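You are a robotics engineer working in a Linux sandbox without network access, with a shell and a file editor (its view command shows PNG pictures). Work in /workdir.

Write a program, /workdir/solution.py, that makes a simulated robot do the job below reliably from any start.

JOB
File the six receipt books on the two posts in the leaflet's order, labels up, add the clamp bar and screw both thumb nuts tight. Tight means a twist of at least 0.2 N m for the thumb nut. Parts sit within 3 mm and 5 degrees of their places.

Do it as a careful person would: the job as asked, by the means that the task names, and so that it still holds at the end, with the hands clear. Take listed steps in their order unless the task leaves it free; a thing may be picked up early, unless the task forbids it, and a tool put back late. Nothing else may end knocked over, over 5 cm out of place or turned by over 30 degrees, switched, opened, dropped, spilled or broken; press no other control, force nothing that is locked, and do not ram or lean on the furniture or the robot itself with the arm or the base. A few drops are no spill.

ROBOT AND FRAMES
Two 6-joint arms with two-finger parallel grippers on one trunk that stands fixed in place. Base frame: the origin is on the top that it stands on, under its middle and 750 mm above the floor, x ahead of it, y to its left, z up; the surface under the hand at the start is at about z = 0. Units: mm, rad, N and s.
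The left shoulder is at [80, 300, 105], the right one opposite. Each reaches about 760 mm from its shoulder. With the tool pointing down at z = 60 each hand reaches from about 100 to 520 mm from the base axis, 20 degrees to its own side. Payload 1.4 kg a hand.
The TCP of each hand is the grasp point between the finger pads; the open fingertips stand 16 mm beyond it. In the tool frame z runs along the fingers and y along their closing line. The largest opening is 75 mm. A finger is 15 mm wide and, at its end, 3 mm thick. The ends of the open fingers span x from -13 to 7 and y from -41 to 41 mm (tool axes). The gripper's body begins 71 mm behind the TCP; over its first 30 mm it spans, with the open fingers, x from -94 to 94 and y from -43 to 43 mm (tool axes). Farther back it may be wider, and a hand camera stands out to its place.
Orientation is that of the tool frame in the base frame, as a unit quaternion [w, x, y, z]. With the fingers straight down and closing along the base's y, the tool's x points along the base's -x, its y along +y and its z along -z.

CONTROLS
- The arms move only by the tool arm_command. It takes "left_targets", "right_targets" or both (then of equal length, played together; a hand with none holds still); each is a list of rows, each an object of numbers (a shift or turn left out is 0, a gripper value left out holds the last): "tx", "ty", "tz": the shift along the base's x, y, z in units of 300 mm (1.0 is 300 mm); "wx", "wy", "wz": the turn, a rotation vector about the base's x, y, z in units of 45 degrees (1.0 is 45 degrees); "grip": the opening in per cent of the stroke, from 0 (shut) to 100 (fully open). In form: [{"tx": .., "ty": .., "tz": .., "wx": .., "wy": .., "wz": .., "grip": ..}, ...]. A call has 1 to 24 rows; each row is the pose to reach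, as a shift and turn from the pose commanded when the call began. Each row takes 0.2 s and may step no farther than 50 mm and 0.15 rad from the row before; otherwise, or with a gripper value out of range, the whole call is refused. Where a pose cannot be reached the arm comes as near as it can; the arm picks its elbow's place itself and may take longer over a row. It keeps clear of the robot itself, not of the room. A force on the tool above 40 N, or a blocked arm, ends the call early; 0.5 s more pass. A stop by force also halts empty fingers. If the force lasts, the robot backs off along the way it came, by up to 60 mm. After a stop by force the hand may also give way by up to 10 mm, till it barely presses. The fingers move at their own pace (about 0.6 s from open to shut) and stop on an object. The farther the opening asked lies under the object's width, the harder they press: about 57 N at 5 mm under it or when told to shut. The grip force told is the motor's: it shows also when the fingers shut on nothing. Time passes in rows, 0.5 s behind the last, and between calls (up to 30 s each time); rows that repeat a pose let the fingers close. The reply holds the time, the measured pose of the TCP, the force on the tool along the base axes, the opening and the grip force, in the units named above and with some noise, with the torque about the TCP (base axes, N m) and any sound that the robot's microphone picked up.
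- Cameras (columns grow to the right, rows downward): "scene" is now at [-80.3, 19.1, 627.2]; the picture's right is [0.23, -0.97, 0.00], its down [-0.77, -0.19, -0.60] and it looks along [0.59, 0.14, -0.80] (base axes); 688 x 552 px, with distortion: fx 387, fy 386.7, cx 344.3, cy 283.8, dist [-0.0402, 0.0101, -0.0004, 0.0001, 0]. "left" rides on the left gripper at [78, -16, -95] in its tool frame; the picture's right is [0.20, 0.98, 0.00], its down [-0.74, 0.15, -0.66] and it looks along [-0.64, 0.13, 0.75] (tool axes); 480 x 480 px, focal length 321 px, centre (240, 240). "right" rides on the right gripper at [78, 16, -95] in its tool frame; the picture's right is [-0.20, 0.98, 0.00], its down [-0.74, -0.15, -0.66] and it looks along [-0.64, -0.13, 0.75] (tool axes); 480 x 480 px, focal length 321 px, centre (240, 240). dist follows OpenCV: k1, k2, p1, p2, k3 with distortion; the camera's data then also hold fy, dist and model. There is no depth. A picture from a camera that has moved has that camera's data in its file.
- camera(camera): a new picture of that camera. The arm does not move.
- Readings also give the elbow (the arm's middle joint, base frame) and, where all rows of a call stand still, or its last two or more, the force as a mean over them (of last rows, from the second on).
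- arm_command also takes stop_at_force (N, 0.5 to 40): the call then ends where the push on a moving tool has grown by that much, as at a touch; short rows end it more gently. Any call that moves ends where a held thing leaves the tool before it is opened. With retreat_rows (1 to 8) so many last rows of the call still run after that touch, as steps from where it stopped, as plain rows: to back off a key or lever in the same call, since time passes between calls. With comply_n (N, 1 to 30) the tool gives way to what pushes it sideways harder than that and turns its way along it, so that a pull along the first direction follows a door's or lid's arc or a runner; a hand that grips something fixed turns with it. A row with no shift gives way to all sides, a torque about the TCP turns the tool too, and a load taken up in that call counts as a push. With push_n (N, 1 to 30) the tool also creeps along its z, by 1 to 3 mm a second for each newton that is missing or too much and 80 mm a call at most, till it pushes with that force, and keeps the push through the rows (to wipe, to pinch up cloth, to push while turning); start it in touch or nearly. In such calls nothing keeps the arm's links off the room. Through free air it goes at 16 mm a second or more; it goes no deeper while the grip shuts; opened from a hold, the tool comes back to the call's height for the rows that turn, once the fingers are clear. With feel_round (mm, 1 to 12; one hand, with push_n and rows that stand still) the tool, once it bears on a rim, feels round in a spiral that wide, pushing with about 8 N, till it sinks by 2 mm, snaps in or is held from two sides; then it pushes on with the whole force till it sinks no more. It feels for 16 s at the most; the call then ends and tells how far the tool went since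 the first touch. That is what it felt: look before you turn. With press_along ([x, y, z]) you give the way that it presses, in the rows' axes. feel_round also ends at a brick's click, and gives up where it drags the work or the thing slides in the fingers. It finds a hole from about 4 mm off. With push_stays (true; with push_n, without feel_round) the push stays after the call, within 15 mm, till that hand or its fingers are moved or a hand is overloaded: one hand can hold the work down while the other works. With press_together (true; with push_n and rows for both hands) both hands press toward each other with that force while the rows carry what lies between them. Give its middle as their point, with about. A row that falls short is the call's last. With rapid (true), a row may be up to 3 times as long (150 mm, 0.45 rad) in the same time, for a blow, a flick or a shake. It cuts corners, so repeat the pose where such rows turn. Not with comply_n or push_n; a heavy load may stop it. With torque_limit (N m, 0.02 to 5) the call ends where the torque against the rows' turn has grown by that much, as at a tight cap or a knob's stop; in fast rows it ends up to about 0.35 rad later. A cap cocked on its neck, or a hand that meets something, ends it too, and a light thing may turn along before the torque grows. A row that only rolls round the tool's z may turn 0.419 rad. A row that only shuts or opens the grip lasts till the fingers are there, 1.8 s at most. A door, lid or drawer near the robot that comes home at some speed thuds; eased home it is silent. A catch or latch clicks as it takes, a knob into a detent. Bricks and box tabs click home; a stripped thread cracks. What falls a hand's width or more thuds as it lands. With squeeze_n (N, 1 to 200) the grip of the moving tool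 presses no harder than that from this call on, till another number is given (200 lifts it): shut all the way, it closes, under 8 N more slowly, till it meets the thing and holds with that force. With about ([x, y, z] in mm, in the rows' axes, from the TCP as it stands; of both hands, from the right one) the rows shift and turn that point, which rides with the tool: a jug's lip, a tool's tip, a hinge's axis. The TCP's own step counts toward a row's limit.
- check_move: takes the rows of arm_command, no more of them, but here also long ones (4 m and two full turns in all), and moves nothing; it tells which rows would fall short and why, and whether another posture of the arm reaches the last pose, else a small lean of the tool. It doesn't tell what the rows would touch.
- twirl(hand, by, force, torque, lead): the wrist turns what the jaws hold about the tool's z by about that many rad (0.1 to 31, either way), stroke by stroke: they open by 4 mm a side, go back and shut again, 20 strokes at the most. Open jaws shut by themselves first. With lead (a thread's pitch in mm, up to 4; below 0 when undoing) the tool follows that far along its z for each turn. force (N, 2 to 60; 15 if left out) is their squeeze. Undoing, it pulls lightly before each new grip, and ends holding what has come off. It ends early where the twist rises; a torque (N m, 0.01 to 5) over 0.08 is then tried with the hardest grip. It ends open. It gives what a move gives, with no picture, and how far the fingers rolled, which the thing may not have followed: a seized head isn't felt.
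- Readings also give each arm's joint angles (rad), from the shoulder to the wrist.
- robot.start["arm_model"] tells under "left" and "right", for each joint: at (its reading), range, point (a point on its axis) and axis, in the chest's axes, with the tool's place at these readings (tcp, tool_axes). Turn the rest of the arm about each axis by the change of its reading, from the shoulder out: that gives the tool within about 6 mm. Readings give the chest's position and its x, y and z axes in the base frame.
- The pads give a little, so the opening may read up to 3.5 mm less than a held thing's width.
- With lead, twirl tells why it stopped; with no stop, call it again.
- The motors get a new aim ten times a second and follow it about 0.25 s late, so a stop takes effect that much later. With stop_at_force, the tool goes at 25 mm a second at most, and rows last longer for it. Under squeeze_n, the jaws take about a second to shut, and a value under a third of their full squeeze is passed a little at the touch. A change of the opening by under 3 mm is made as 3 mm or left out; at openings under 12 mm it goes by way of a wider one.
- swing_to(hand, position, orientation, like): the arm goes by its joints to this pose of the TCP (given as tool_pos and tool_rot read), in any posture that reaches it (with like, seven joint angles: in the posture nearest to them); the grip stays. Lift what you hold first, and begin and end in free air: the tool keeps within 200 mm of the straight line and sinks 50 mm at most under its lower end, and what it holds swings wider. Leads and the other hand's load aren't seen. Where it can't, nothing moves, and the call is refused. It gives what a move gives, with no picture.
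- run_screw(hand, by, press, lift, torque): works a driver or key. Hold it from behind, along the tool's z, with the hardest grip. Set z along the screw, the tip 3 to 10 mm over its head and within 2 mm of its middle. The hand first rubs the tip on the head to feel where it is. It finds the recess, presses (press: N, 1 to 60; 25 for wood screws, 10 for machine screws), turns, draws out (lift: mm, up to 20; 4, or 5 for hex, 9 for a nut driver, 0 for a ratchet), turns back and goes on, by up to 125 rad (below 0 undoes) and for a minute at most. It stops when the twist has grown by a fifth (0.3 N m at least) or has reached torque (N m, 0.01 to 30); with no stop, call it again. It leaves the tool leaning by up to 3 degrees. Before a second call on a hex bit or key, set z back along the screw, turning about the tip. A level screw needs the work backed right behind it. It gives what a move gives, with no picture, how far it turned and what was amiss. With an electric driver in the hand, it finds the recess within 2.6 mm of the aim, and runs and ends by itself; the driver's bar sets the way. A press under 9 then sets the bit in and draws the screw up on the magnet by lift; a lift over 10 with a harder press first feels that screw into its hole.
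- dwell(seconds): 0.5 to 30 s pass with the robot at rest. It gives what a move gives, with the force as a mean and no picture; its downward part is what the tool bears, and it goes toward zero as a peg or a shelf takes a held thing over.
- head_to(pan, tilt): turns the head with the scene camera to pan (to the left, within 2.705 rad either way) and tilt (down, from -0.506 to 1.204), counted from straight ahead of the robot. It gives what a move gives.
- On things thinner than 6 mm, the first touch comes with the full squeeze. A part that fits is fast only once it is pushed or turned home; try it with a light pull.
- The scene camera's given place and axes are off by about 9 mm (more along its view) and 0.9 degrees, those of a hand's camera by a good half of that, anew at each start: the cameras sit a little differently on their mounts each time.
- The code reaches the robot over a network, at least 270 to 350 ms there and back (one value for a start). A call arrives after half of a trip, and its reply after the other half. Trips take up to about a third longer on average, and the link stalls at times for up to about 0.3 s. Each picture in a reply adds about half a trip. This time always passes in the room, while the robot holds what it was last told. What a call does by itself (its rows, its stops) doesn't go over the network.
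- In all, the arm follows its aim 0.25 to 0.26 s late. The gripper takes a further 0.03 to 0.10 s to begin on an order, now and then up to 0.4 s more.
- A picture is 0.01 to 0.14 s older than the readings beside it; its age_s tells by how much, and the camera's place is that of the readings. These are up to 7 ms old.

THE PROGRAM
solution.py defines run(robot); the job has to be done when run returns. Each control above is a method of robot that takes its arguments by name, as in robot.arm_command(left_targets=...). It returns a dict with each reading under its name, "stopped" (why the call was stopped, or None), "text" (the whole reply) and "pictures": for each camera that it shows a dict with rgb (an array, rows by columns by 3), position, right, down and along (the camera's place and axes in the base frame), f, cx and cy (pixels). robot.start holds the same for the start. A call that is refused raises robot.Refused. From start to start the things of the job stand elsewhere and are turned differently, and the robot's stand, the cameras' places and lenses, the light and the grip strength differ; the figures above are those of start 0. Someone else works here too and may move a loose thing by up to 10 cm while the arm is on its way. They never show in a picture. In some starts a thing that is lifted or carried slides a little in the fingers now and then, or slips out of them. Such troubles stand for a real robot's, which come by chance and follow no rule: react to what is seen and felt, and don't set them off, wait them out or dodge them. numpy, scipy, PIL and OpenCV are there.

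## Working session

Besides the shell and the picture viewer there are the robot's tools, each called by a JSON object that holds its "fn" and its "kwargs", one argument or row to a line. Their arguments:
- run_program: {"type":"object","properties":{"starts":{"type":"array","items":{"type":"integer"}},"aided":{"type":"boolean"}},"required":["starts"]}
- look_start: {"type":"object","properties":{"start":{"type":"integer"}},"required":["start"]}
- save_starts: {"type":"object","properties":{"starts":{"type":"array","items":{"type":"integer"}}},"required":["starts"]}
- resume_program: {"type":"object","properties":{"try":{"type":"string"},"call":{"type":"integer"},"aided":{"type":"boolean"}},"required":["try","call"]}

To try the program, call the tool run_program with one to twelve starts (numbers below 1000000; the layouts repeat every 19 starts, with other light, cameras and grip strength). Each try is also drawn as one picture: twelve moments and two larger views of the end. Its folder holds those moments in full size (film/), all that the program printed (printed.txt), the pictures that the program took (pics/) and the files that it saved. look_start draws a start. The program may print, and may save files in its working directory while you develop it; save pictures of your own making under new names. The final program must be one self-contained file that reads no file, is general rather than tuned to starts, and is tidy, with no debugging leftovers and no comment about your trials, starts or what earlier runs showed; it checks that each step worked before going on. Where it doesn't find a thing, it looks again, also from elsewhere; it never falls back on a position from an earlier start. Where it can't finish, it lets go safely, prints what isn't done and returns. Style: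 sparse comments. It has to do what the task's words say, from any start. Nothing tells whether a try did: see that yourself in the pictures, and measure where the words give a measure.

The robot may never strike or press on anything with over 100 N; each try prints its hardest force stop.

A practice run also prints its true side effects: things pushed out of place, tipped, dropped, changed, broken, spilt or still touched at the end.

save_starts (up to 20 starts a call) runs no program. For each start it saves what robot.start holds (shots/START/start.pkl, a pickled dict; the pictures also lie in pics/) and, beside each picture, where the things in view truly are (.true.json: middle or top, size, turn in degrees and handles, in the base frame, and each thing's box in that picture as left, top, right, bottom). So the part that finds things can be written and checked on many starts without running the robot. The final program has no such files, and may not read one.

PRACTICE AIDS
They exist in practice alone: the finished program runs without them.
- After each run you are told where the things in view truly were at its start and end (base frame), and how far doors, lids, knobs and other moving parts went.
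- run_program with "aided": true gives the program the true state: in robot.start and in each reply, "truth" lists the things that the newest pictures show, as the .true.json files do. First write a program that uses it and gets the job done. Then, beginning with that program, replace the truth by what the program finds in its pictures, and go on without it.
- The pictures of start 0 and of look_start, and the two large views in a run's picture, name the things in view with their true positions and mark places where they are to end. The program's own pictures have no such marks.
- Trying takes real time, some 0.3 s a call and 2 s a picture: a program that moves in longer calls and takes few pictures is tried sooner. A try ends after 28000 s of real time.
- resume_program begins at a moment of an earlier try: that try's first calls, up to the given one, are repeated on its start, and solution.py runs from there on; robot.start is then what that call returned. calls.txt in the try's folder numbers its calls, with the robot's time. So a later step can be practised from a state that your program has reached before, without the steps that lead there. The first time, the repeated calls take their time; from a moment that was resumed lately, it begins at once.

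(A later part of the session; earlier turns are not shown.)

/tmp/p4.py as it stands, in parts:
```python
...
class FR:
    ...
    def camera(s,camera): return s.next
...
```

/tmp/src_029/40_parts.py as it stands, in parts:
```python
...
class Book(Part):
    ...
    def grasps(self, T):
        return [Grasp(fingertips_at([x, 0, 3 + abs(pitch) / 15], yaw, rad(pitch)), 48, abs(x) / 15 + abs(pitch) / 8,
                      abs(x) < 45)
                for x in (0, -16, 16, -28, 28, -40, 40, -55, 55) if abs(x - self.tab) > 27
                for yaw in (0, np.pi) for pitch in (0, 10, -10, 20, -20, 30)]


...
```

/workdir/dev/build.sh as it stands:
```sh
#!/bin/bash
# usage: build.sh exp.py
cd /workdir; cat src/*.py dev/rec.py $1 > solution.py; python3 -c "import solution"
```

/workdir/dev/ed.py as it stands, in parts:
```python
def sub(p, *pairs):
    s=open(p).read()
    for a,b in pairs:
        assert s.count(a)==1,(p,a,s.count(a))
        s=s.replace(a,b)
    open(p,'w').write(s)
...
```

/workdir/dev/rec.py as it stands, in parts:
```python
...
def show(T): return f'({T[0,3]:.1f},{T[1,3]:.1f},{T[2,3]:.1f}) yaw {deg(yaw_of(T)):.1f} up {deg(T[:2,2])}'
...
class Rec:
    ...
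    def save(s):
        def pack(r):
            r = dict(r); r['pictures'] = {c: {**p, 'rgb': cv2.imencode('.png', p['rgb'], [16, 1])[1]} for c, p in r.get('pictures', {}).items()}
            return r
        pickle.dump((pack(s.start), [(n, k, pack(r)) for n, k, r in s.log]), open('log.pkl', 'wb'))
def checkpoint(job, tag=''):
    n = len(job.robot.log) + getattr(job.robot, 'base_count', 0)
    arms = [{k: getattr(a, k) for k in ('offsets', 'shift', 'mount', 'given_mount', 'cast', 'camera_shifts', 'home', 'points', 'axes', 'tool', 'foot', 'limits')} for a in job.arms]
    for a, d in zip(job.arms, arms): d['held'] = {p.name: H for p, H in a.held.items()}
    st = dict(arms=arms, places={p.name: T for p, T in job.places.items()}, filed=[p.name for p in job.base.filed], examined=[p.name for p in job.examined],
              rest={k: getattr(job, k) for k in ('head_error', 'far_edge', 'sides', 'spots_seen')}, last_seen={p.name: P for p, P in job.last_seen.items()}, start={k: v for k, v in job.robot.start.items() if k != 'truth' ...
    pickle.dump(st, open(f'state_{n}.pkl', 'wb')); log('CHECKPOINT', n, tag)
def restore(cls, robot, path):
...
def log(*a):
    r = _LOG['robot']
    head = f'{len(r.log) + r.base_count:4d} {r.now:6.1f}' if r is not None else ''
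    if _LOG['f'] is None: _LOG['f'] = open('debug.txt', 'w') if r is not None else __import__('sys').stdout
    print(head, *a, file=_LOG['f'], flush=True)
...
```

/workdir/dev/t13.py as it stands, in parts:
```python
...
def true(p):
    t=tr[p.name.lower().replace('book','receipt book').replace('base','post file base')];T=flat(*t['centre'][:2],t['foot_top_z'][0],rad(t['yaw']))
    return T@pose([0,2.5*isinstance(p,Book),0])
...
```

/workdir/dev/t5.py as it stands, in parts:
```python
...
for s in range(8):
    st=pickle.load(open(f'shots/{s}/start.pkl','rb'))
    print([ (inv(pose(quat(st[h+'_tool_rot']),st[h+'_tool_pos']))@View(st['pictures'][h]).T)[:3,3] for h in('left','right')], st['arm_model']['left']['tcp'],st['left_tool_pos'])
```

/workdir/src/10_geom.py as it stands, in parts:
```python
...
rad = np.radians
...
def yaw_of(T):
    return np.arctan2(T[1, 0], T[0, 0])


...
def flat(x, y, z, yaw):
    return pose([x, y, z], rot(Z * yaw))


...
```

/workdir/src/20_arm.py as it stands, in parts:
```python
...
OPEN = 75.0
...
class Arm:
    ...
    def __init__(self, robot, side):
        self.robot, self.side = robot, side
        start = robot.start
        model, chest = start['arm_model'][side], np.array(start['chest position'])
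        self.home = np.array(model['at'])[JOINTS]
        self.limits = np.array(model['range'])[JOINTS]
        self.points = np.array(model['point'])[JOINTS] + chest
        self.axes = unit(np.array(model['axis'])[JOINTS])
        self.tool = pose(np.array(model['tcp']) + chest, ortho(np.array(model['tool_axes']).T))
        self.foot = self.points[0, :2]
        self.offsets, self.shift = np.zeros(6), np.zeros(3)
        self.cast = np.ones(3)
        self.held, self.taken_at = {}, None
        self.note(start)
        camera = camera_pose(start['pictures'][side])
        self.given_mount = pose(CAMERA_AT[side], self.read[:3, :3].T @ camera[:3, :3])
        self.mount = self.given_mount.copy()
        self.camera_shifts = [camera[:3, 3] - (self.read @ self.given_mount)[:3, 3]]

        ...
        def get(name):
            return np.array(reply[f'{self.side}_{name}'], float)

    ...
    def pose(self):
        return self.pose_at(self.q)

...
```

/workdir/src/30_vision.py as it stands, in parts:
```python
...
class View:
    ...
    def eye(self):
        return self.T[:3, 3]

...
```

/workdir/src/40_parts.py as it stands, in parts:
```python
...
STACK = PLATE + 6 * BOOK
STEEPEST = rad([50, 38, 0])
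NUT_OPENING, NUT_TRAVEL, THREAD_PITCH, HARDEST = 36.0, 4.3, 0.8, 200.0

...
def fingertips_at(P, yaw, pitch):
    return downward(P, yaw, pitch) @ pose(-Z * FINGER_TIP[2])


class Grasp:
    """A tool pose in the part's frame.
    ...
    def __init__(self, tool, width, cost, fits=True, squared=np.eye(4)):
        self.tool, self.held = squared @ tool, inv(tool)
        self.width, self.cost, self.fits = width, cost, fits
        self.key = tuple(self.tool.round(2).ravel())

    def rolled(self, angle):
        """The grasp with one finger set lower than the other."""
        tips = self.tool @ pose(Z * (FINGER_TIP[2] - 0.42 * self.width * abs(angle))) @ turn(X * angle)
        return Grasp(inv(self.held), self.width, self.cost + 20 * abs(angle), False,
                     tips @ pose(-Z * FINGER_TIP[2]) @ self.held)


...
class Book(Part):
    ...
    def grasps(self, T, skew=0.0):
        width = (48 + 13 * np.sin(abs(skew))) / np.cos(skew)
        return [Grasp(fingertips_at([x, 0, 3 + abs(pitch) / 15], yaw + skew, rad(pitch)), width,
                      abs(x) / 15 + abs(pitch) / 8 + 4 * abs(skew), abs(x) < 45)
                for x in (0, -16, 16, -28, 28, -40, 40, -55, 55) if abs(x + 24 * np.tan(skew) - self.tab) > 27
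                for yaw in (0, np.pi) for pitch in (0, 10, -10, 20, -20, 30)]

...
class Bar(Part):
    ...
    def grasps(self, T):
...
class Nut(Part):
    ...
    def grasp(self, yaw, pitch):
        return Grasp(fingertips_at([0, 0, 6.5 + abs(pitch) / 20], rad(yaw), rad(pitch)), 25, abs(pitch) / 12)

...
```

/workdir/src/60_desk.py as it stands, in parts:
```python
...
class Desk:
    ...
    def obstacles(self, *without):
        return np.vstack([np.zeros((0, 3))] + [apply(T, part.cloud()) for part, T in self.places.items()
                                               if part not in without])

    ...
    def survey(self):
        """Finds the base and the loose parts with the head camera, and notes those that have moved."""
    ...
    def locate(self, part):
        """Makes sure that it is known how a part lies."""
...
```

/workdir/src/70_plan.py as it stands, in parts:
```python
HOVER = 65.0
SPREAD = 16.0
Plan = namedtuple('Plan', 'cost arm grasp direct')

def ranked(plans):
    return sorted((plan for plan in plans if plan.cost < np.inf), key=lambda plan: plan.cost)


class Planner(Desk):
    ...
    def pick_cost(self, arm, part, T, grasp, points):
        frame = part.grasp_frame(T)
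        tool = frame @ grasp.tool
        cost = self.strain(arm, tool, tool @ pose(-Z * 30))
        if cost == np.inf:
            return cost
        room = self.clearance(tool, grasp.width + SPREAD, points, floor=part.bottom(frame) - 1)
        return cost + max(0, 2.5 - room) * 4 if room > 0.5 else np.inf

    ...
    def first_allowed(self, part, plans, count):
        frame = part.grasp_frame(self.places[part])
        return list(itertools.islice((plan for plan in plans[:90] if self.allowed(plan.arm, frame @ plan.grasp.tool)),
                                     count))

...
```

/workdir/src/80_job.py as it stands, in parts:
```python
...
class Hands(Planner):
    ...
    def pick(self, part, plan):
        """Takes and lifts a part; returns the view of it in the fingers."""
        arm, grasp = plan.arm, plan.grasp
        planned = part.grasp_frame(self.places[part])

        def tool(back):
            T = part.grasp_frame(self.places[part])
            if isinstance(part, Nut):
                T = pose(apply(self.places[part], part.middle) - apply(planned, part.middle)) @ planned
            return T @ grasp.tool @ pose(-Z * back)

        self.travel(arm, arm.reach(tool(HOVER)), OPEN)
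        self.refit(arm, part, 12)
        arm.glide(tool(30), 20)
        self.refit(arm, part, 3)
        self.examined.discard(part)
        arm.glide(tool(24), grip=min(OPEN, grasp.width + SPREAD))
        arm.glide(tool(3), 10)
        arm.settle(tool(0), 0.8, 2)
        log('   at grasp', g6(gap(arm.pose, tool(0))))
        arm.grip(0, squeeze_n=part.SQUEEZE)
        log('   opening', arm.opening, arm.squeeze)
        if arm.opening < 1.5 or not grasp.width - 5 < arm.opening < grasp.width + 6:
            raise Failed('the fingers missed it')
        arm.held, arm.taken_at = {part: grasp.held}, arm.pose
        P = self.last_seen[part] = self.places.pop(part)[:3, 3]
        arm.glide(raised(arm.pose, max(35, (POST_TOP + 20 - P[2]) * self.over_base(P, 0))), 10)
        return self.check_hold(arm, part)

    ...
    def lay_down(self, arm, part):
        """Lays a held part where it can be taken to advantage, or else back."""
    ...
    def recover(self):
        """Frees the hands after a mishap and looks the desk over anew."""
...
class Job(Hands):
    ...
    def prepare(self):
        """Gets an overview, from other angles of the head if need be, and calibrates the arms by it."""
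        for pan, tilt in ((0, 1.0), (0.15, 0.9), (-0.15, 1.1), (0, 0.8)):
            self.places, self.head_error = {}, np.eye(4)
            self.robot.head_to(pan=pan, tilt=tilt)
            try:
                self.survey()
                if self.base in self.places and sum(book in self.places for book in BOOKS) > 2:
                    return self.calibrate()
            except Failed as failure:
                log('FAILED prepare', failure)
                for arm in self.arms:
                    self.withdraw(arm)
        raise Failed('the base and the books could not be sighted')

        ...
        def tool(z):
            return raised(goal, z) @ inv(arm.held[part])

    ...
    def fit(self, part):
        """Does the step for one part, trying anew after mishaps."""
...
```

```bash
cd /workdir; python3 - <<'E'
import json,glob,collections
c=collections.Counter()
for f in sorted(glob.glob('shots/*/pics/*scene*.true.json')):
    d=json.load(open(f))
    for t in d['things']:
        c[t['name']]+=1
        if 'leaf' in t['name'] or 'card' in t['name'] or 'sheet' in t['name']: print(f,t)
print(c)
E
ls dev /tmp/*.png | head -80
```

```text
shots/10/pics/000_scene.true.json {'name': 'receipt file leaflet', 'centre': [741.0, -39.0, 133.0], 'size': [420.0, 193.0, 265.0], 'yaw': -93.0, 'tilt': 0, 'foot_top_z': [0.0, 265.0], 'box': [252, 27, 448, 174]}
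shots/13/pics/000_scene.true.json {'name': 'receipt file leaflet', 'centre': [740.0, -45.0, 133.0], 'size': [420.0, 193.0, 265.0], 'yaw': -90.0, 'tilt': 0, 'foot_top_z': [0.0, 265.0], 'box': [232, 23, 402, 160]}
shots/16/pics/000_scene.true.json {'name': 'receipt file leaflet', 'centre': [740.0, -45.0, 133.0], 'size': [420.0, 193.0, 265.0], 'yaw': -90.0, 'tilt': 0, 'foot_top_z': [0.0, 265.0], 'box': [251, 114, 406, 236]}
shots/3/pics/000_scene.true.json {'name': 'receipt file leaflet', 'centre': [675.0, 107.0, 133.0], 'size': [420.0, 193.0, 265.0], 'yaw': -91.0, 'tilt': 0, 'foot_top_z': [0.0, 265.0], 'box': [231, 98, 395, 220]}
shots/4/pics/000_scene.true.json {'name': 'receipt file leaflet', 'centre': [645.0, 8.0, 133.0], 'size': [420.0, 193.0, 265.0], 'yaw': -88.0, 'tilt': 0, 'foot_top_z': [0.0, 265.0], 'box': [261, 91, 427, 211]}
shots/5/pics/000_scene.true.json {'name': 'receipt file leaflet', 'centre': [740.0, -45.0, 133.0], 'size': [420.0, 193.0, 265.0], 'yaw': -90.0, 'tilt': 0, 'foot_top_z': [0.0, 265.0], 'box': [260, 84, 429, 209]}
shots/6/pics/000_scene.true.json {'name': 'receipt file leaflet', 'centre': [690.0, -38.0, 133.0], 'size': [420.0, 193.0, 265.0], 'yaw': -91.0, 'tilt': 0, 'foot_top_z': [0.0, 265.0], 'box': [198, 136, 377, 269]}
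shots/7/pics/000_scene.true.json {'name': 'receipt file leaflet', 'centre': [740.0, -45.0, 133.0], 'size': [420.0, 193.0, 265.0], 'yaw': -90.0, 'tilt': 0, 'foot_top_z': [0.0, 265.0], 'box': [290, 40, 496, 190]}
shots/9/pics/000_scene.true.json {'name': 'receipt file leaflet', 'centre': [633.0, 108.0, 133.0], 'size': [420.0, 193.0, 265.0], 'yaw': -88.0, 'tilt': 0, 'foot_top_z': [0.0, 265.0], 'box': [247, 27, 468, 198]}
Counter({'thumb nut': 38, 'post file base': 19, 'january receipt book': 19, 'february receipt book': 19, 'march receipt book': 19, 'april receipt book': 19, 'may receipt book': 19, 'june receipt book': 19, 'clamp bar': 19, 'left receipt board': 19, 'ballpoint pen': 19, 'right receipt board': 19, 'file cover': 16, 'tape roll': 15, 'lever arch file': 10, 'receipt file leaflet': 9, 'label packet': 1})
dev:
bench.py
bench2.py
build.sh
cols.py
crop.py
ed.py
exam.py
final.py
full.py
geofit.py
hold.py
kin0.py
lib0.py
load.py
meas.py
mkexam.py
mkhold.py
mont.py
moves.py
rec.py
t1.py
t10.py
t11.py
t12.py
t13.py
t14.py
t2.py
t3.py
t4.py
t5.py
t6.py
t7.py
t8.py
t9.py
truth.py
views.py
vis0.pyls: cannot access '/tmp/*.png': No such file or directory
```

View /workdir/start0/pics/000_scene.png

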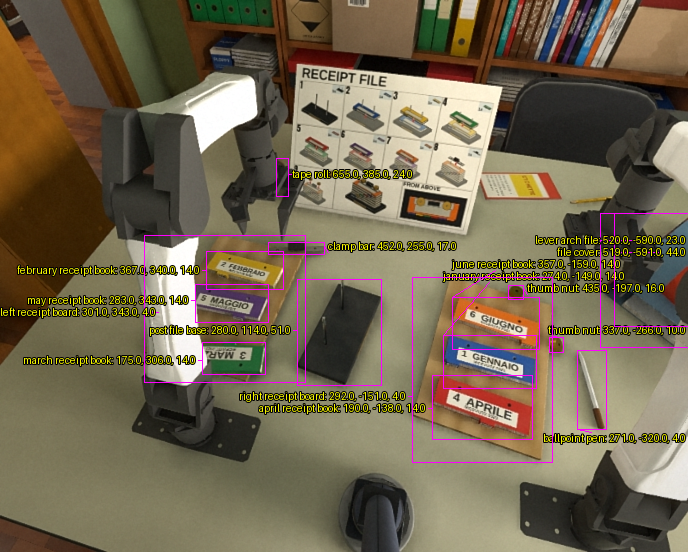

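```bash
cd /workdir; python3 - <<'E'
import pickle,cv2,numpy as np
ims=[]
for s in range(19):
    d=pickle.load(open(f'shots/{s}/start.pkl','rb'))
    p=d['pictures']['scene']; im=p['rgb']
    # rough leaflet middle
    P=np.array([690,20,140.])-np.array(p['position'])
    u=P@np.array(p['right'])/(P@np.array(p['along']))*p['f']+p['cx']; v=P@np.array(p['down'])/(P@np.array(p['along']))*p['f']+p['cy']
    u=int(np.clip(u,150,538)); v=int(np.clip(v,95,400))
    c=cv2.resize(im[v-95:v+95,u-150:u+150],None,fx=1.3,fy=1.3,interpolation=cv2.INTER_CUBIC).copy()
    cv2.putText(c,str(s),(4,20),0,0.7,(255,0,0),2); ims.append(c)
ims.append(ims[0]*0)
M=np.vstack([np.hstack(ims[i*4:i*4+4]) for i in range(5)])
cv2.imwrite('/tmp/leaf.png',M[...,::-1]); print(M.shape)
E
```

```text
(1235, 1560, 3)
```

View /tmp/leaf.png

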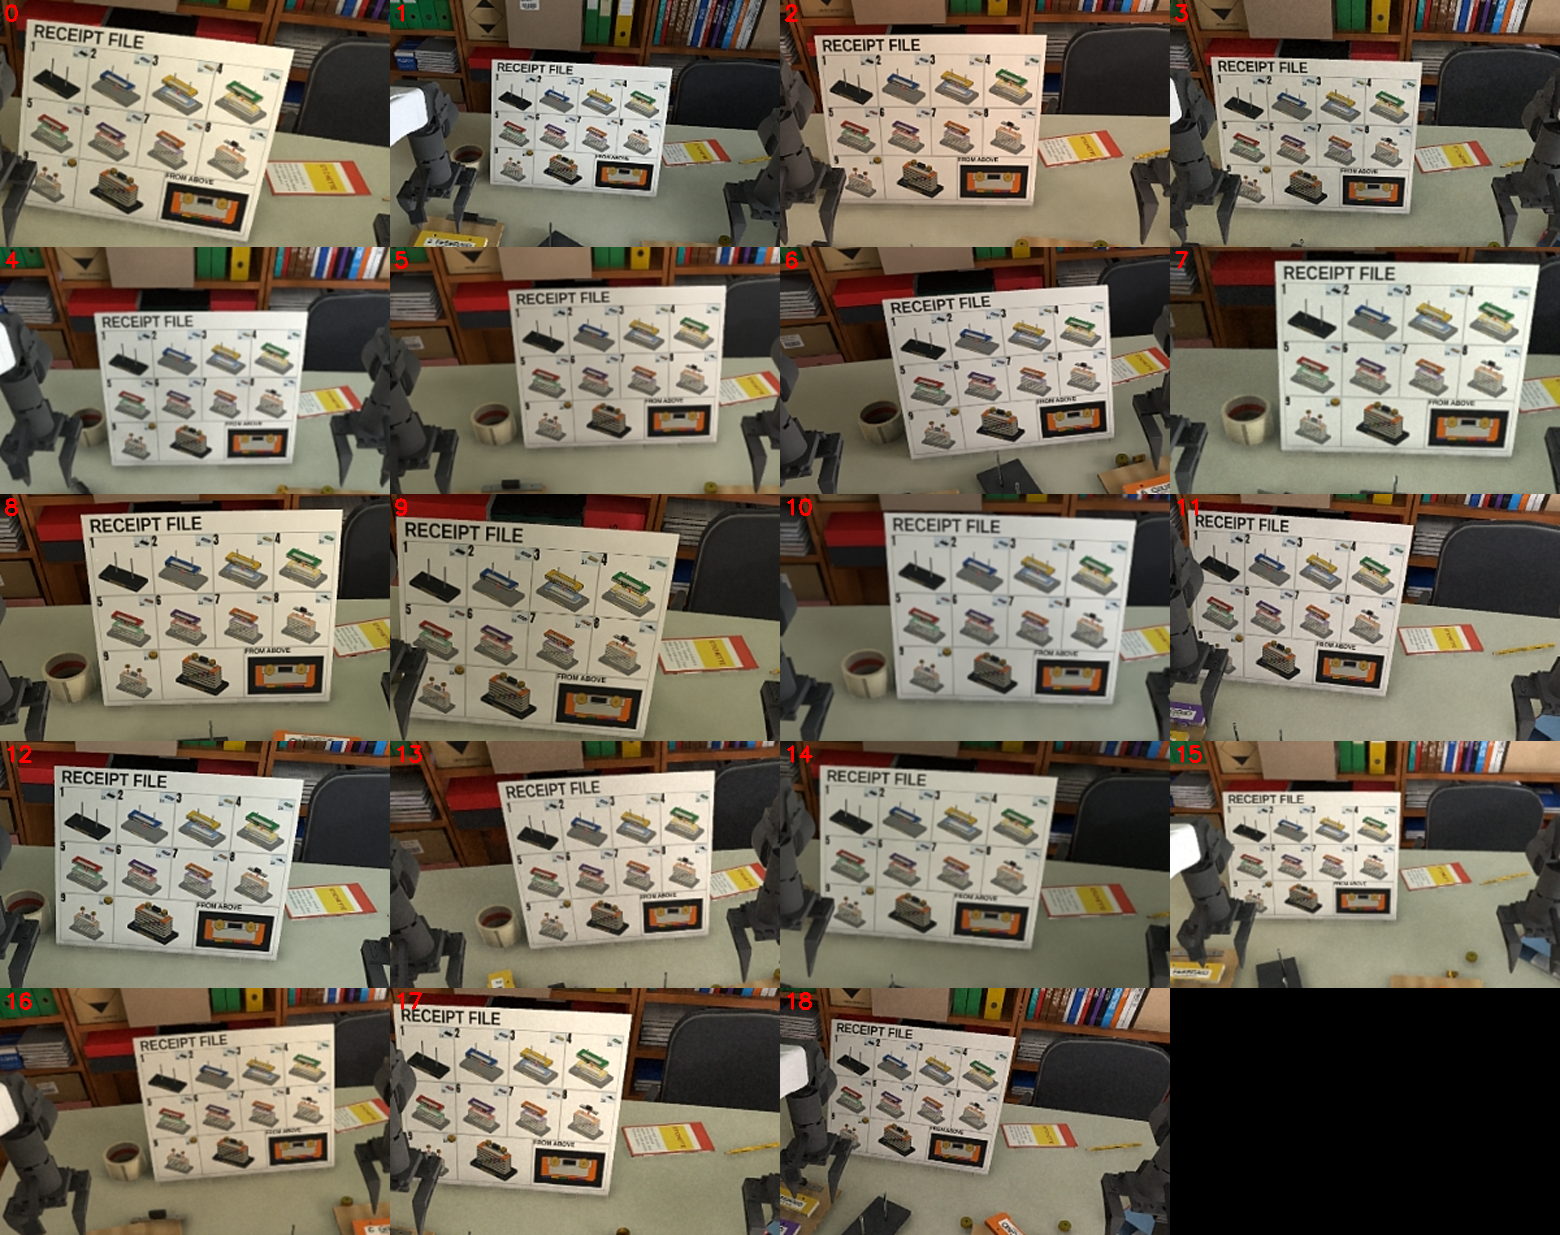

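```bash
cd /workdir; cp -r src /tmp/src_031; python3 - <<'E'
exec(open('dev/ed.py').read())
sub('src/40_parts.py',
("""STEEPEST = rad([50, 38, 0])
""","""STEEPEST, SPREAD = rad([50, 38, 0]), 16.0
"""),
("""        self.width, self.cost, self.fits = width, cost, fits
""","""        self.width, self.cost, self.fits = width, cost, fits
        skew = abs(yaw_of(squared))
        self.opening = min(OPEN, (width + 13 * np.sin(skew)) / np.cos(skew) + SPREAD)
"""),
("""        width = (48 + 13 * np.sin(abs(skew))) / np.cos(skew)
        return [Grasp(fingertips_at([x, 0, 3 + abs(pitch) / 15], yaw + skew, rad(pitch)), width,
                      abs(x) / 15 + abs(pitch) / 8 + 4 * abs(skew), abs(x) < 45)
""","""        return [Grasp(fingertips_at([x, 0, 3 + abs(pitch) / 15], yaw, rad(pitch)), 48,
                      abs(x) / 15 + abs(pitch) / 8 + 4 * abs(skew), abs(x) < 45, flat(x, 0, 0, skew) @ pose(-X * x))
"""))
sub('src/70_plan.py',("SPREAD = 16.0\n",""),("grasp.width + SPREAD","grasp.opening"))
sub('src/80_job.py',("grip=min(OPEN, grasp.width + SPREAD))","grip=grasp.opening)"),
("""    except Failed as failure:
        print(f'Stopped""","""    except Exception as failure:
        print(f'Stopped"""))
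E
grep -n "SPREAD" src/*; ls runs/031_start315; grep -n -i "resum\|repeat" runs/031_start315/*.txt | head; wc -l runs/031_start315/calls.txt; sed -n 165,215p runs/030_start315/calls.txt | cut -c1-150; head -5 runs/031_start315/debug.txt;  sed -n 80,120p runs/030_start315/debug.txt | cut -c1-200
```

```text
src/40_parts.py:7:STEEPEST, SPREAD = rad([50, 38, 0]), 16.0
src/40_parts.py:29:        self.opening = min(OPEN, (width + 13 * np.sin(skew)) / np.cos(skew) + SPREAD)
calls.txt
debug.txt
film
film.png
log.pkl
pics
printed.txt
solution.py
state_217.pkl
308 runs/031_start315/calls.txt
165 367.7 s camera
166 369.2 s arm_command
167 369.5 s camera
168 371.2 s arm_command
169 372.9 s arm_command
170 376.1 s arm_command
171 379.3 s arm_command
172 381.5 s arm_command
173 383.1 s arm_command
174 383.4 s camera
175 386.8 s arm_command
176 388.1 s dwell
177 389.3 s arm_command
178 390.7 s arm_command
179 392.0 s dwell
180 397.4 s arm_command
181 397.7 s camera
182 398.3 s camera
183 402.1 s arm_command
184 402.4 s camera
185 406.2 s arm_command
186 406.5 s camera
187 411.0 s arm_command
188 411.3 s camera
189 413.0 s dwell
190 414.3 s dwell
191 414.6 s camera
192 418.2 s arm_command
193 418.6 s camera
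194 422.4 s arm_command
195 422.7 s camera
196 427.2 s arm_command
197 427.6 s camera
198 429.2 s dwell
199 430.5 s dwell
200 430.8 s camera
201 434.5 s arm_command
202 434.8 s camera
203 438.6 s arm_command
204 439.0 s camera
205 443.4 s arm_command
206 443.7 s camera
207 445.4 s dwell
208 446.7 s dwell
209 447.0 s camera
210 450.7 s arm_command
211 451.0 s camera
212 454.8 s arm_command
213 455.1 s camera
214 459.7 s arm_command
215 460.0 s camera
 151  410.2    examine May book [498. 384.  12.] 
        0.96 (513.6,384.4,5.7) yaw -92.2 up [10.18  0.54] 
        0.96 (513.6,384.4,5.7) yaw -92.2 up [10.17  0.54] 
        0.96 (513.6,384.5,5.6) yaw -92.2 up [10.16  0.52] 
        0.96 (513.6,384.5,5.6) yaw -92.2 up [10.15  0.52]
 141  318.9 CHECKPOINT 141 April book
 141  318.9 May book (498.5,386.0,8.1) yaw -91.6 up [-0.05 -0.04] left 3.6 [ 0.  0. 19.] [ 0.  0. -1.] direct
 144  328.2    refit May book 0.96 216 [-0.  -2.1  1.3 -0.5  0.3 -0.2]
 146  330.0    refit May book 0.96 218 [-0.4  0.3 -0.3  0.2 -0.   0. ]
 150  339.8    at grasp [ 0.2 -0.4  1.4 -0.1 -0.3 -0.1]
 151  341.9    opening 47.7 33.8
 153  343.5    hold 0.9 188 [-0.3  0.4 -2.2 -0.1  0.4 -0.2] 47.7 33.7 0.0
 153  343.5    shift [-54.99   0.83   0.  ]
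 154  347.8 FAILED May book stopped in row 6 (left hand): the held thing left the tool; the commanded pose is now the measured one
 163  363.6    examine May book [498.12 385.37  15.46] 
        0.96 (499.4,385.7,8.0) yaw -89.9 up [-0.55  0.02] 
        0.96 (499.5,385.8,7.9) yaw -89.9 up [-0.57 -0.  ] 
        0.96 (499.5,385.8,7.9) yaw -89.9 up [-0.6  -0.01] 
        0.96 (499.5,385.8,7.9) yaw -89.9 up [-0.59 -0.01]
 163  363.6 May book (499.4,385.7,8.0) yaw -89.9 up [-0.55  0.02] left 3.9 [ 0.  0. 19.] [ 0.  0. -1.] direct
 165  367.4    refit May book 0.96 218 [-0.8 -2.   0.8  0.7  0.2 -0. ]
 167  369.2    refit May book 0.97 217 [ 0.2  0.  -0.2 -0.2 -0.1  0. ]
 171  379.3    at grasp [-0.5  0.5  1.5  0.2 -0.2 -0.1]
 172  381.5    opening 47.7 33.9
 174  383.1    hold 0.96 196 [ 1.6  0.2 -2.1 -0.5  0.4  0. ] 47.7 33.7 0.0
 174  383.1    shift [-54.99   0.83   0.  ]
 175  386.8 FAILED May book stopped in row 4 (left hand): the held thing left the tool; the commanded pose is now the measured one
 186  406.2    examine May book [502.72 387.8   12.  ] 
        0.96 (513.7,384.5,5.6) yaw -92.2 up [10.11  0.46] 
        0.96 (513.7,384.5,5.6) yaw -92.2 up [10.1   0.46] 
        0.96 (513.7,384.5,5.6) yaw -92.2 up [10.11  0.46] 
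        0.96 (513.7,384.5,5.6) yaw -92.2 up [10.11  0.46]
 188  411.0 FAILED May book no hand can take it
 195  422.4    examine May book [514.72 384.59  11.53] 
        0.97 (513.5,384.5,5.4) yaw -92.2 up [10.26  0.5 ] 
        0.97 (513.5,384.5,5.4) yaw -92.2 up [10.25  0.5 ] 
        0.97 (513.5,384.5,5.4) yaw -92.2 up [10.25  0.49] 
        0.97 (513.5,384.5,5.4) yaw -92.2 up [10.25  0.49]
 197  427.2 FAILED May book no hand can take it
 204  438.6    examine May book [514.61 384.53  11.33] 
        0.96 (513.6,384.6,5.5) yaw -92.2 up [10.24  0.55] 
        0.96 (513.6,384.6,5.5) yaw -92.2 up [10.25  0.55] 
        0.96 (513.6,384.6,5.5) yaw -92.2 up [10.25  0.55] 
        0.96 (513.6,384.6,5.6) yaw -92.2 up [10.25  0.56]
 206  443.4 FAILED May book no hand can take it
 213  454.8    examine May book [514.68 384.69  11.45] 
```

```bash
cd /workdir; cat > /tmp/exp4.py <<'E'
def truth(job, part):
    r = job.robot.camera(camera='left')
    log('   TRUTH', [(t['centre'], t['yaw'], t['tilt']) for t in r.get('truth', []) if t['name'][:3] == part.name[:3].lower()])
def forced(job, part, grasps, tag):
    job.locate(part); T = job.places[part]; job.survey(); job.places[part] = T
    pts = job.obstacles(part)
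    picks = ranked([Plan(g.cost + job.pick_cost(a, part, T, g, pts), a, g, False) for a in job.arms for g in grasps])
    plans = job.first_allowed(part, picks, 1)
    if not plans:
        return log('NO PLAN', tag)
    plan = plans[0]
    log('FORCED', tag, part.name, show(T), plan.arm.side, plan.cost, plan.grasp.tool[:3, 3], plan.grasp.tool[:3, 2], plan.grasp.opening)
    try:
        job.pick(part, plan); job.lay_down(plan.arm, part); truth(job, part)
    except Failed as f:
        log('FAILED', f); truth(job, part); job.recover()
def run(robot):
    robot = Rec(robot)
    try:
        job = restore(Job, robot, '/workdir/runs/030_start315/state_141.pkl')
        may, june, bar = job.parts[4:7]
        job.places.pop(may); job.examined.discard(may); job.last_seen[may] = np.array([498., 384, 40])
        job.recover(); job.fit(may); checkpoint(job, 'May')
        E = np.eye(4)
        forced(job, june, june.grasps(E, rad(26)), 'skew')
        forced(job, june, [g.rolled(rad(6)) for g in june.grasps(E, rad(-14))], 'skew 14 roll')
        job.fit(june); checkpoint(job, 'June')
        job.locate(bar); plan = job.plan(bar); log(bar.name, show(job.places[bar]), plan.cost, plan.direct)
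        job.pick(bar, plan); job.lay_down(plan.arm, bar)
        forced(job, bar, [g.rolled(rad(14)) for g in bar.grasps(E)], 'roll')
        job.fit(bar); checkpoint(job, 'bar')
        log('END')
    except Exception:
        log(traceback.format_exc()); print(traceback.format_exc()[-300:])
    finally:
        robot.save()
E
dev/build.sh /tmp/exp4.py; sed -n 174,184p runs/031_start315/calls.txt
```

```text
174 383.4 s camera
175 386.8 s arm_command
176 388.1 s dwell
177 389.3 s arm_command
178 390.7 s arm_command
179 392.0 s dwell
180 393.3 s dwell
181 394.6 s dwell
182 395.9 s dwell
183 401.4 s arm_command
184 401.7 s camera
```

{"fn": "resume_program", "kwargs": {
  "try": "030_start315",
  "call": 178,
  "aided": true
}}

```text
start 315: the program ran to its end; ended at 683 s after 135 calls; force stops 0; side effects: none; picture: runs/032_start315/film.png
truly, at the start (base frame, mm): post file base middle [383.0, 172.0, 51.0], turned -91.0 degrees; january receipt book middle [309.0, -111.0, 14.0], turned -89.0 degrees; february receipt book middle [414.0, 401.0, 14.0], turned -89.0 degrees; march receipt book middle [211.0, 343.0, 14.0], turned 178.0 degrees; april receipt book middle [224.0, -110.0, 14.0], turned -92.0 degrees; may receipt book middle [495.0, 384.0, 14.0], turned -92.0 degrees; june receipt book middle [392.0, -112.0, 14.0], turned -93.0 degrees; clamp bar middle [371.0, 278.0, 8.0], turned -1.0 degrees; thumb nut middle [455.0, -189.0, 16.0], turned 88.0 degrees; thumb nut middle [463.0, -85.0, 16.0], turned 103.0 degrees; ballpoint pen middle [321.0, -270.0, 4.0], turned -172.0 degrees; left receipt board middle [348.0, 398.0, 4.0], turned -87.0 degrees; right receipt board middle [327.0, -112.0, 4.0], turned -91.0 degrees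; file cover middle [569.0, -541.0, 44.0], turned to -0.0 degrees (shut 0.0, open 178.0); lever arch file middle [570.0, -540.0, 23.0], turned 138.0 degrees; file cover middle [476.0, -616.0, 119.0], turned to -0.0 degrees (shut 0.0, open 178.0)
truly, at the end (base frame, mm): post file base middle [383.0, 172.0, 51.0], turned -91.0 degrees; january receipt book middle [381.0, 172.0, 22.0], turned -91.0 degrees; february receipt book middle [381.0, 171.0, 34.0], turned -91.0 degrees; march receipt book middle [381.0, 172.0, 46.0], turned -91.0 degrees; april receipt book middle [380.0, 171.0, 58.0], turned -91.0 degrees; may receipt book middle [381.0, 171.0, 70.0], turned -91.0 degrees; june receipt book middle [380.0, 171.0, 82.0], turned -91.0 degrees; clamp bar middle [339.0, 303.0, 16.0], turned 73.0 degrees; thumb nut middle [455.0, -189.0, 16.0], turned 88.0 degrees; thumb nut middle [463.0, -85.0, 16.0], turned 103.0 degrees; left receipt board middle [350.0, 398.0, 4.0], turned -87.0 degrees; ballpoint pen middle [321.0, -270.0, 4.0], turned -172.0 degrees; file cover middle [476.0, -616.0, 119.0], turned to -0.0 degrees (shut 0.0, open 178.0); lever arch file middle [475.0, -615.0, 83.0], turned -144.0 degrees; receipt file leaflet middle [718.0, 159.0, 133.0], turned -90.0 degrees; tape roll middle [705.0, 435.0, 24.0], turned 180.0 degrees
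truly, parts that move: file cover turns from 0 (shut) to 178 (open) degrees: -0 at the start, -0 to -0 on the way, -0 at the end; file cover turns from 0 (shut) to 178 (open) degrees: -0 at the start, -0 to -0 on the way, -0 at the end; file cover turns from 0 (shut) to 178 (open) degrees: -0 at the start, -0 to -0 on the way, -0 at the end
^^^^^
  File "solution.py", line 1100, in travel
    self.go(arm, goal, opening)
    ~~~~~~~^^^^^^^^^^^^^^^^^^^^
  File "solution.py", line 1134, in go
    raise Failed(stopped)
<run_path>.Failed: stopped in row 6 (left hand): the held thing left the tool; the commanded pose is now the measured one
```

```bash
cd /workdir; cut -c1-200 runs/032_start315/debug.txt
```

```text
 151  408.9    examine May book [498. 384.  12.] 
        0.95 (513.6,384.6,5.7) yaw -92.2 up [10.17  0.53] 
        0.95 (513.6,384.6,5.6) yaw -92.2 up [10.16  0.52] 
        0.95 (513.6,384.6,5.7) yaw -92.2 up [10.17  0.53] 
        0.95 (513.6,384.6,5.6) yaw -92.2 up [10.16  0.52]
 153  413.7 May book (513.6,384.6,5.7) yaw -92.2 up [10.17  0.53] left 16.0 [ 5.31 -1.32 19.37] [-0.33  0.08 -0.94] RELAY
 156  423.8    refit May book 0.97 216 [-1.5  1.3 -0.   0.5 -1.6  0.2]
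 158  425.7    refit May book 0.97 217 [-0.   0.   0.2  0.1  0.6 -0. ]
 162  435.4    at grasp [ 1.3 -1.2  1.7 -0.1 -0.4  0. ]
 163  437.8    opening 48.0 33.9
 165  439.4    hold 0.93 198 [-0.6  0.6 -2.5 -2.5  0.4 -0.5] 48.0 33.9 0.0
 169  446.6    laid (340.0,400.0,8.0) yaw -90.0 up [-0.  0.] [ 0.8  0.6  1.   0.4 -0.1  0.1] [-1.9  0.   3.1]
 171  449.2 May book (340.8,400.6,7.5) yaw -89.8 up [-0. -0.] left 1.8 [ 0.  0. 19.] [ 0.  0. -1.] direct
 174  457.0    refit May book 0.96 217 [ 0.1  1.3  1.7 -0.7  0.2  0.4]
 176  458.9    refit May book 0.95 219 [ 1.1  0.7 -0.5  0.3 -0.1 -0.1]
 180  468.5    at grasp [-0.2 -0.6  1.  -0.  -0.   0. ]
 181  470.4    opening 47.7 33.7
 183  472.0    hold 0.9 189 [ 1.   0.4 -0.4  0.1  0.3 -0. ] 47.7 33.4 0.0
 183  472.0    shift [-54.99   0.83   0.  ]
 186  481.2    hold 0.89 189 [-0.  0.  0. -0. -0.  0.] 47.7 33.6 0.0
 186  481.2    base 0.78 183 [-1.3  0.8 -1.  -0.   0.7 -0.1]
 186  481.2    posts 0.7 78 [ 0.4  0.2 -0.3  0.   0.   0.2]
 189  492.9       peck [0. 0.] [-0.07 -0.6 ] [-9.1  -9.13] [ 0.   0.2 -0. ] [ 4.4 -0.8  2.8]
 191  494.3    hold 0.89 189 [ 0.  -0.2 -0.2  0.9  0.   0. ] 47.7 33.7 0.0
 191  494.3       sunk [  0.53  -0.12 -17.34] [  0.53  -0.18 -17.35]
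 192  496.5    down [0.7 0.3 1.8 0.5 0.  0. ] [-1.9  0.   0.1]
 195  499.9    seated 0.98 [ 1.  -0.5  1.9  0.6 -1.   0. ]
 195  499.9 CHECKPOINT 195 May
 197  504.7 FORCED skew June book (393.5,-113.7,6.9) yaw -92.1 up [0.05 0.14] right 1.8151424220741028 [ 0.  0. 19.] [ 0.  0. -1.] 75.0
 199  511.2    refit June book 1.0 227 [ 0.2 -0.3 -0.5  0.3 -0.2 -0.1]
 201  513.0    refit June book 0.99 230 [-0.6 -0.1 -0.1 -0.2  0.2 -0. ]
 205  522.7    at grasp [-0.   0.3  0.1  0.5  0.1 -0. ]
 206  525.1    opening 47.7 34.2
 208  526.8    hold 0.9 195 [ 1.2 -0.2  0.4  0.1  0.5  1.4] 47.7 33.4 0.0
 211  535.9    laid (220.0,60.0,0.0) yaw 28.6 up [0. 0.] [ 0.4 -0.   2.5  0.1 -0.   0.2] [5.1 9.1 4.9]
 214  539.6    TRUTH [([224.0, 57.0, 6.0], 28.0, 0)]
 217  548.8 FORCED skew 14 roll June book (220.4,60.0,-0.2) yaw 28.7 up [-0. -0.] left 4.664081462726408 [-0.4  -1.62 21.02] [ 0.03  0.1  -0.99] 68.71071824575645
 220  559.0    refit June book 0.97 222 [ 1.4  0.9  1.6  1.   0.6 -0.4]
 222  560.9    refit June book 0.97 222 [ 0.6  0.1 -0.2 -0.3  0.1  0.1]
 226  571.1    at grasp [-1.   0.3  0.4 -0.2  0.2 -0.2]
 227  573.2    opening 48.0 34.0
 229  574.8    hold 0.96 201 [-0.7  1.   1.7 -4.7 -0.6 -1.2] 48.0 34.5 0.0
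 233  588.2    laid (340.0,400.0,8.0) yaw -178.8 up [-0. -0.] [-0.2  0.   0.3  0.  -0.1  0.1] [-0.6  0.   3.7]
 236  591.2    TRUTH [([338.0, 401.0, 14.0], -179.0, 0)]
 236  591.2 June book (339.8,400.1,7.9) yaw -178.6 up [-0. -0.] left 1.8 [ 0.  0. 19.] [ 0.  0. -1.] direct
 238  593.0    refit June book 0.94 220 [-1.2 -0.5  1.5 -0.5  1.4 -0.1]
 240  594.9    refit June book 0.95 221 [ 0.5 -0.1 -0.4  0.1 -0.3  0. ]
 244  604.6    at grasp [-0.6 -0.2  0.1 -0.1 -0.2 -0.1]
 245  606.5    opening 47.7 33.8
 247  608.1    hold 0.95 191 [0.8 0.3 0.1 0.3 0.6 0.1] 47.7 33.7 0.0
 247  608.1    shift [-54.99   0.75   0.  ]
 250  617.6    hold 0.91 191 [-0.   0.   0.1  0.1 -0.1  0.1] 47.7 33.7 0.0
 250  617.6    base 0.82 200 [ 0.4 -0.6 -1.2 -0.2  0.1 -0.1]
 250  617.6    posts 0.76 54 [ 0.3  0.2 -0.4 -0.   0.  -0. ]
 252  626.0       peck [0. 0.] [-0.34 -0.78] [-8.27 -8.02] [-0.2 -0.1  0.1] [-1.5  0.3 -0.6]
 254  627.5    hold 0.93 191 [ 0.1 -0.1 -0.2  0.5  0.1 -0. ] 47.7 34.0 0.0
 254  627.5       sunk [  0.81  -0.16 -15.52] [  0.81  -0.2  -15.22]
 255  629.2    down [ 0.5  0.1  1.2  0.5 -0.3  0.3] [1.3 0.4 3.4]
 258  632.2    seated 1.0 [ 0.4 -0.3  2.   0.7 -0.7  0.3]
 258  632.2 CHECKPOINT 258 June
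 262  641.3    examine clamp bar [363.56 288.34  14.  ] 
        0.92 (373.5,288.7,11.4) yaw -1.1 up [ -1.1  -57.22] 
        0.91 (370.3,288.7,11.2) yaw -0.9 up [ -0.86 -57.23] 
        0.91 (370.1,288.7,11.3) yaw -1.0 up [ -0.95 -57.23] 
        0.91 (370.1,288.7,11.4) yaw -1.0 up [ -0.96 -57.22]
 264  657.3 clamp bar (373.5,288.7,11.4) yaw -1.1 up [ -1.1  -57.22] 8.37215853583413 False
 266  664.0    refit clamp bar 0.89 116 [-3.3 -2.  -2.7 -6.8 -1.5  0.2]
 268  666.0    refit clamp bar 0.84 114 [ 3.5  0.3 -3.6 -0.5 -0.8  0.5]
 272  676.3    at grasp [-1.  -2.1 -6.4 -0.6  0.1 -0.1]
 273  677.7    opening 3.6 57.3
 275  679.3    hold 0.66 23 [-3.2  0.1  2.7  1.2  7.8  0.5] 3.6 35.4 0.0
 276  683.3 Traceback (most recent call last):
  File "solution.py", line 2055, in run
    job.pick(bar, plan); job.lay_down(plan.arm, bar)
                         ~~~~~~~~~~~~^^^^^^^^^^^^^^^
  File "solution.py", line 1590, in lay_down
    self.travel(arm, arm.reach(raised(tool, 35)))
    ~~~~~~~~~~~^^^^^^^^^^^^^^^^^^^^^^^^^^^^^^^^^^
  File "solution.py", line 1100, in travel
    self.go(arm, goal, opening)
    ~~~~~~~^^^^^^^^^^^^^^^^^^^^
  File "solution.py", line 1134, in go
    raise Failed(stopped)
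<run_path>.Failed: stopped in row 6 (left hand): the held thing left the tool; the commanded pose is now the measured one
```

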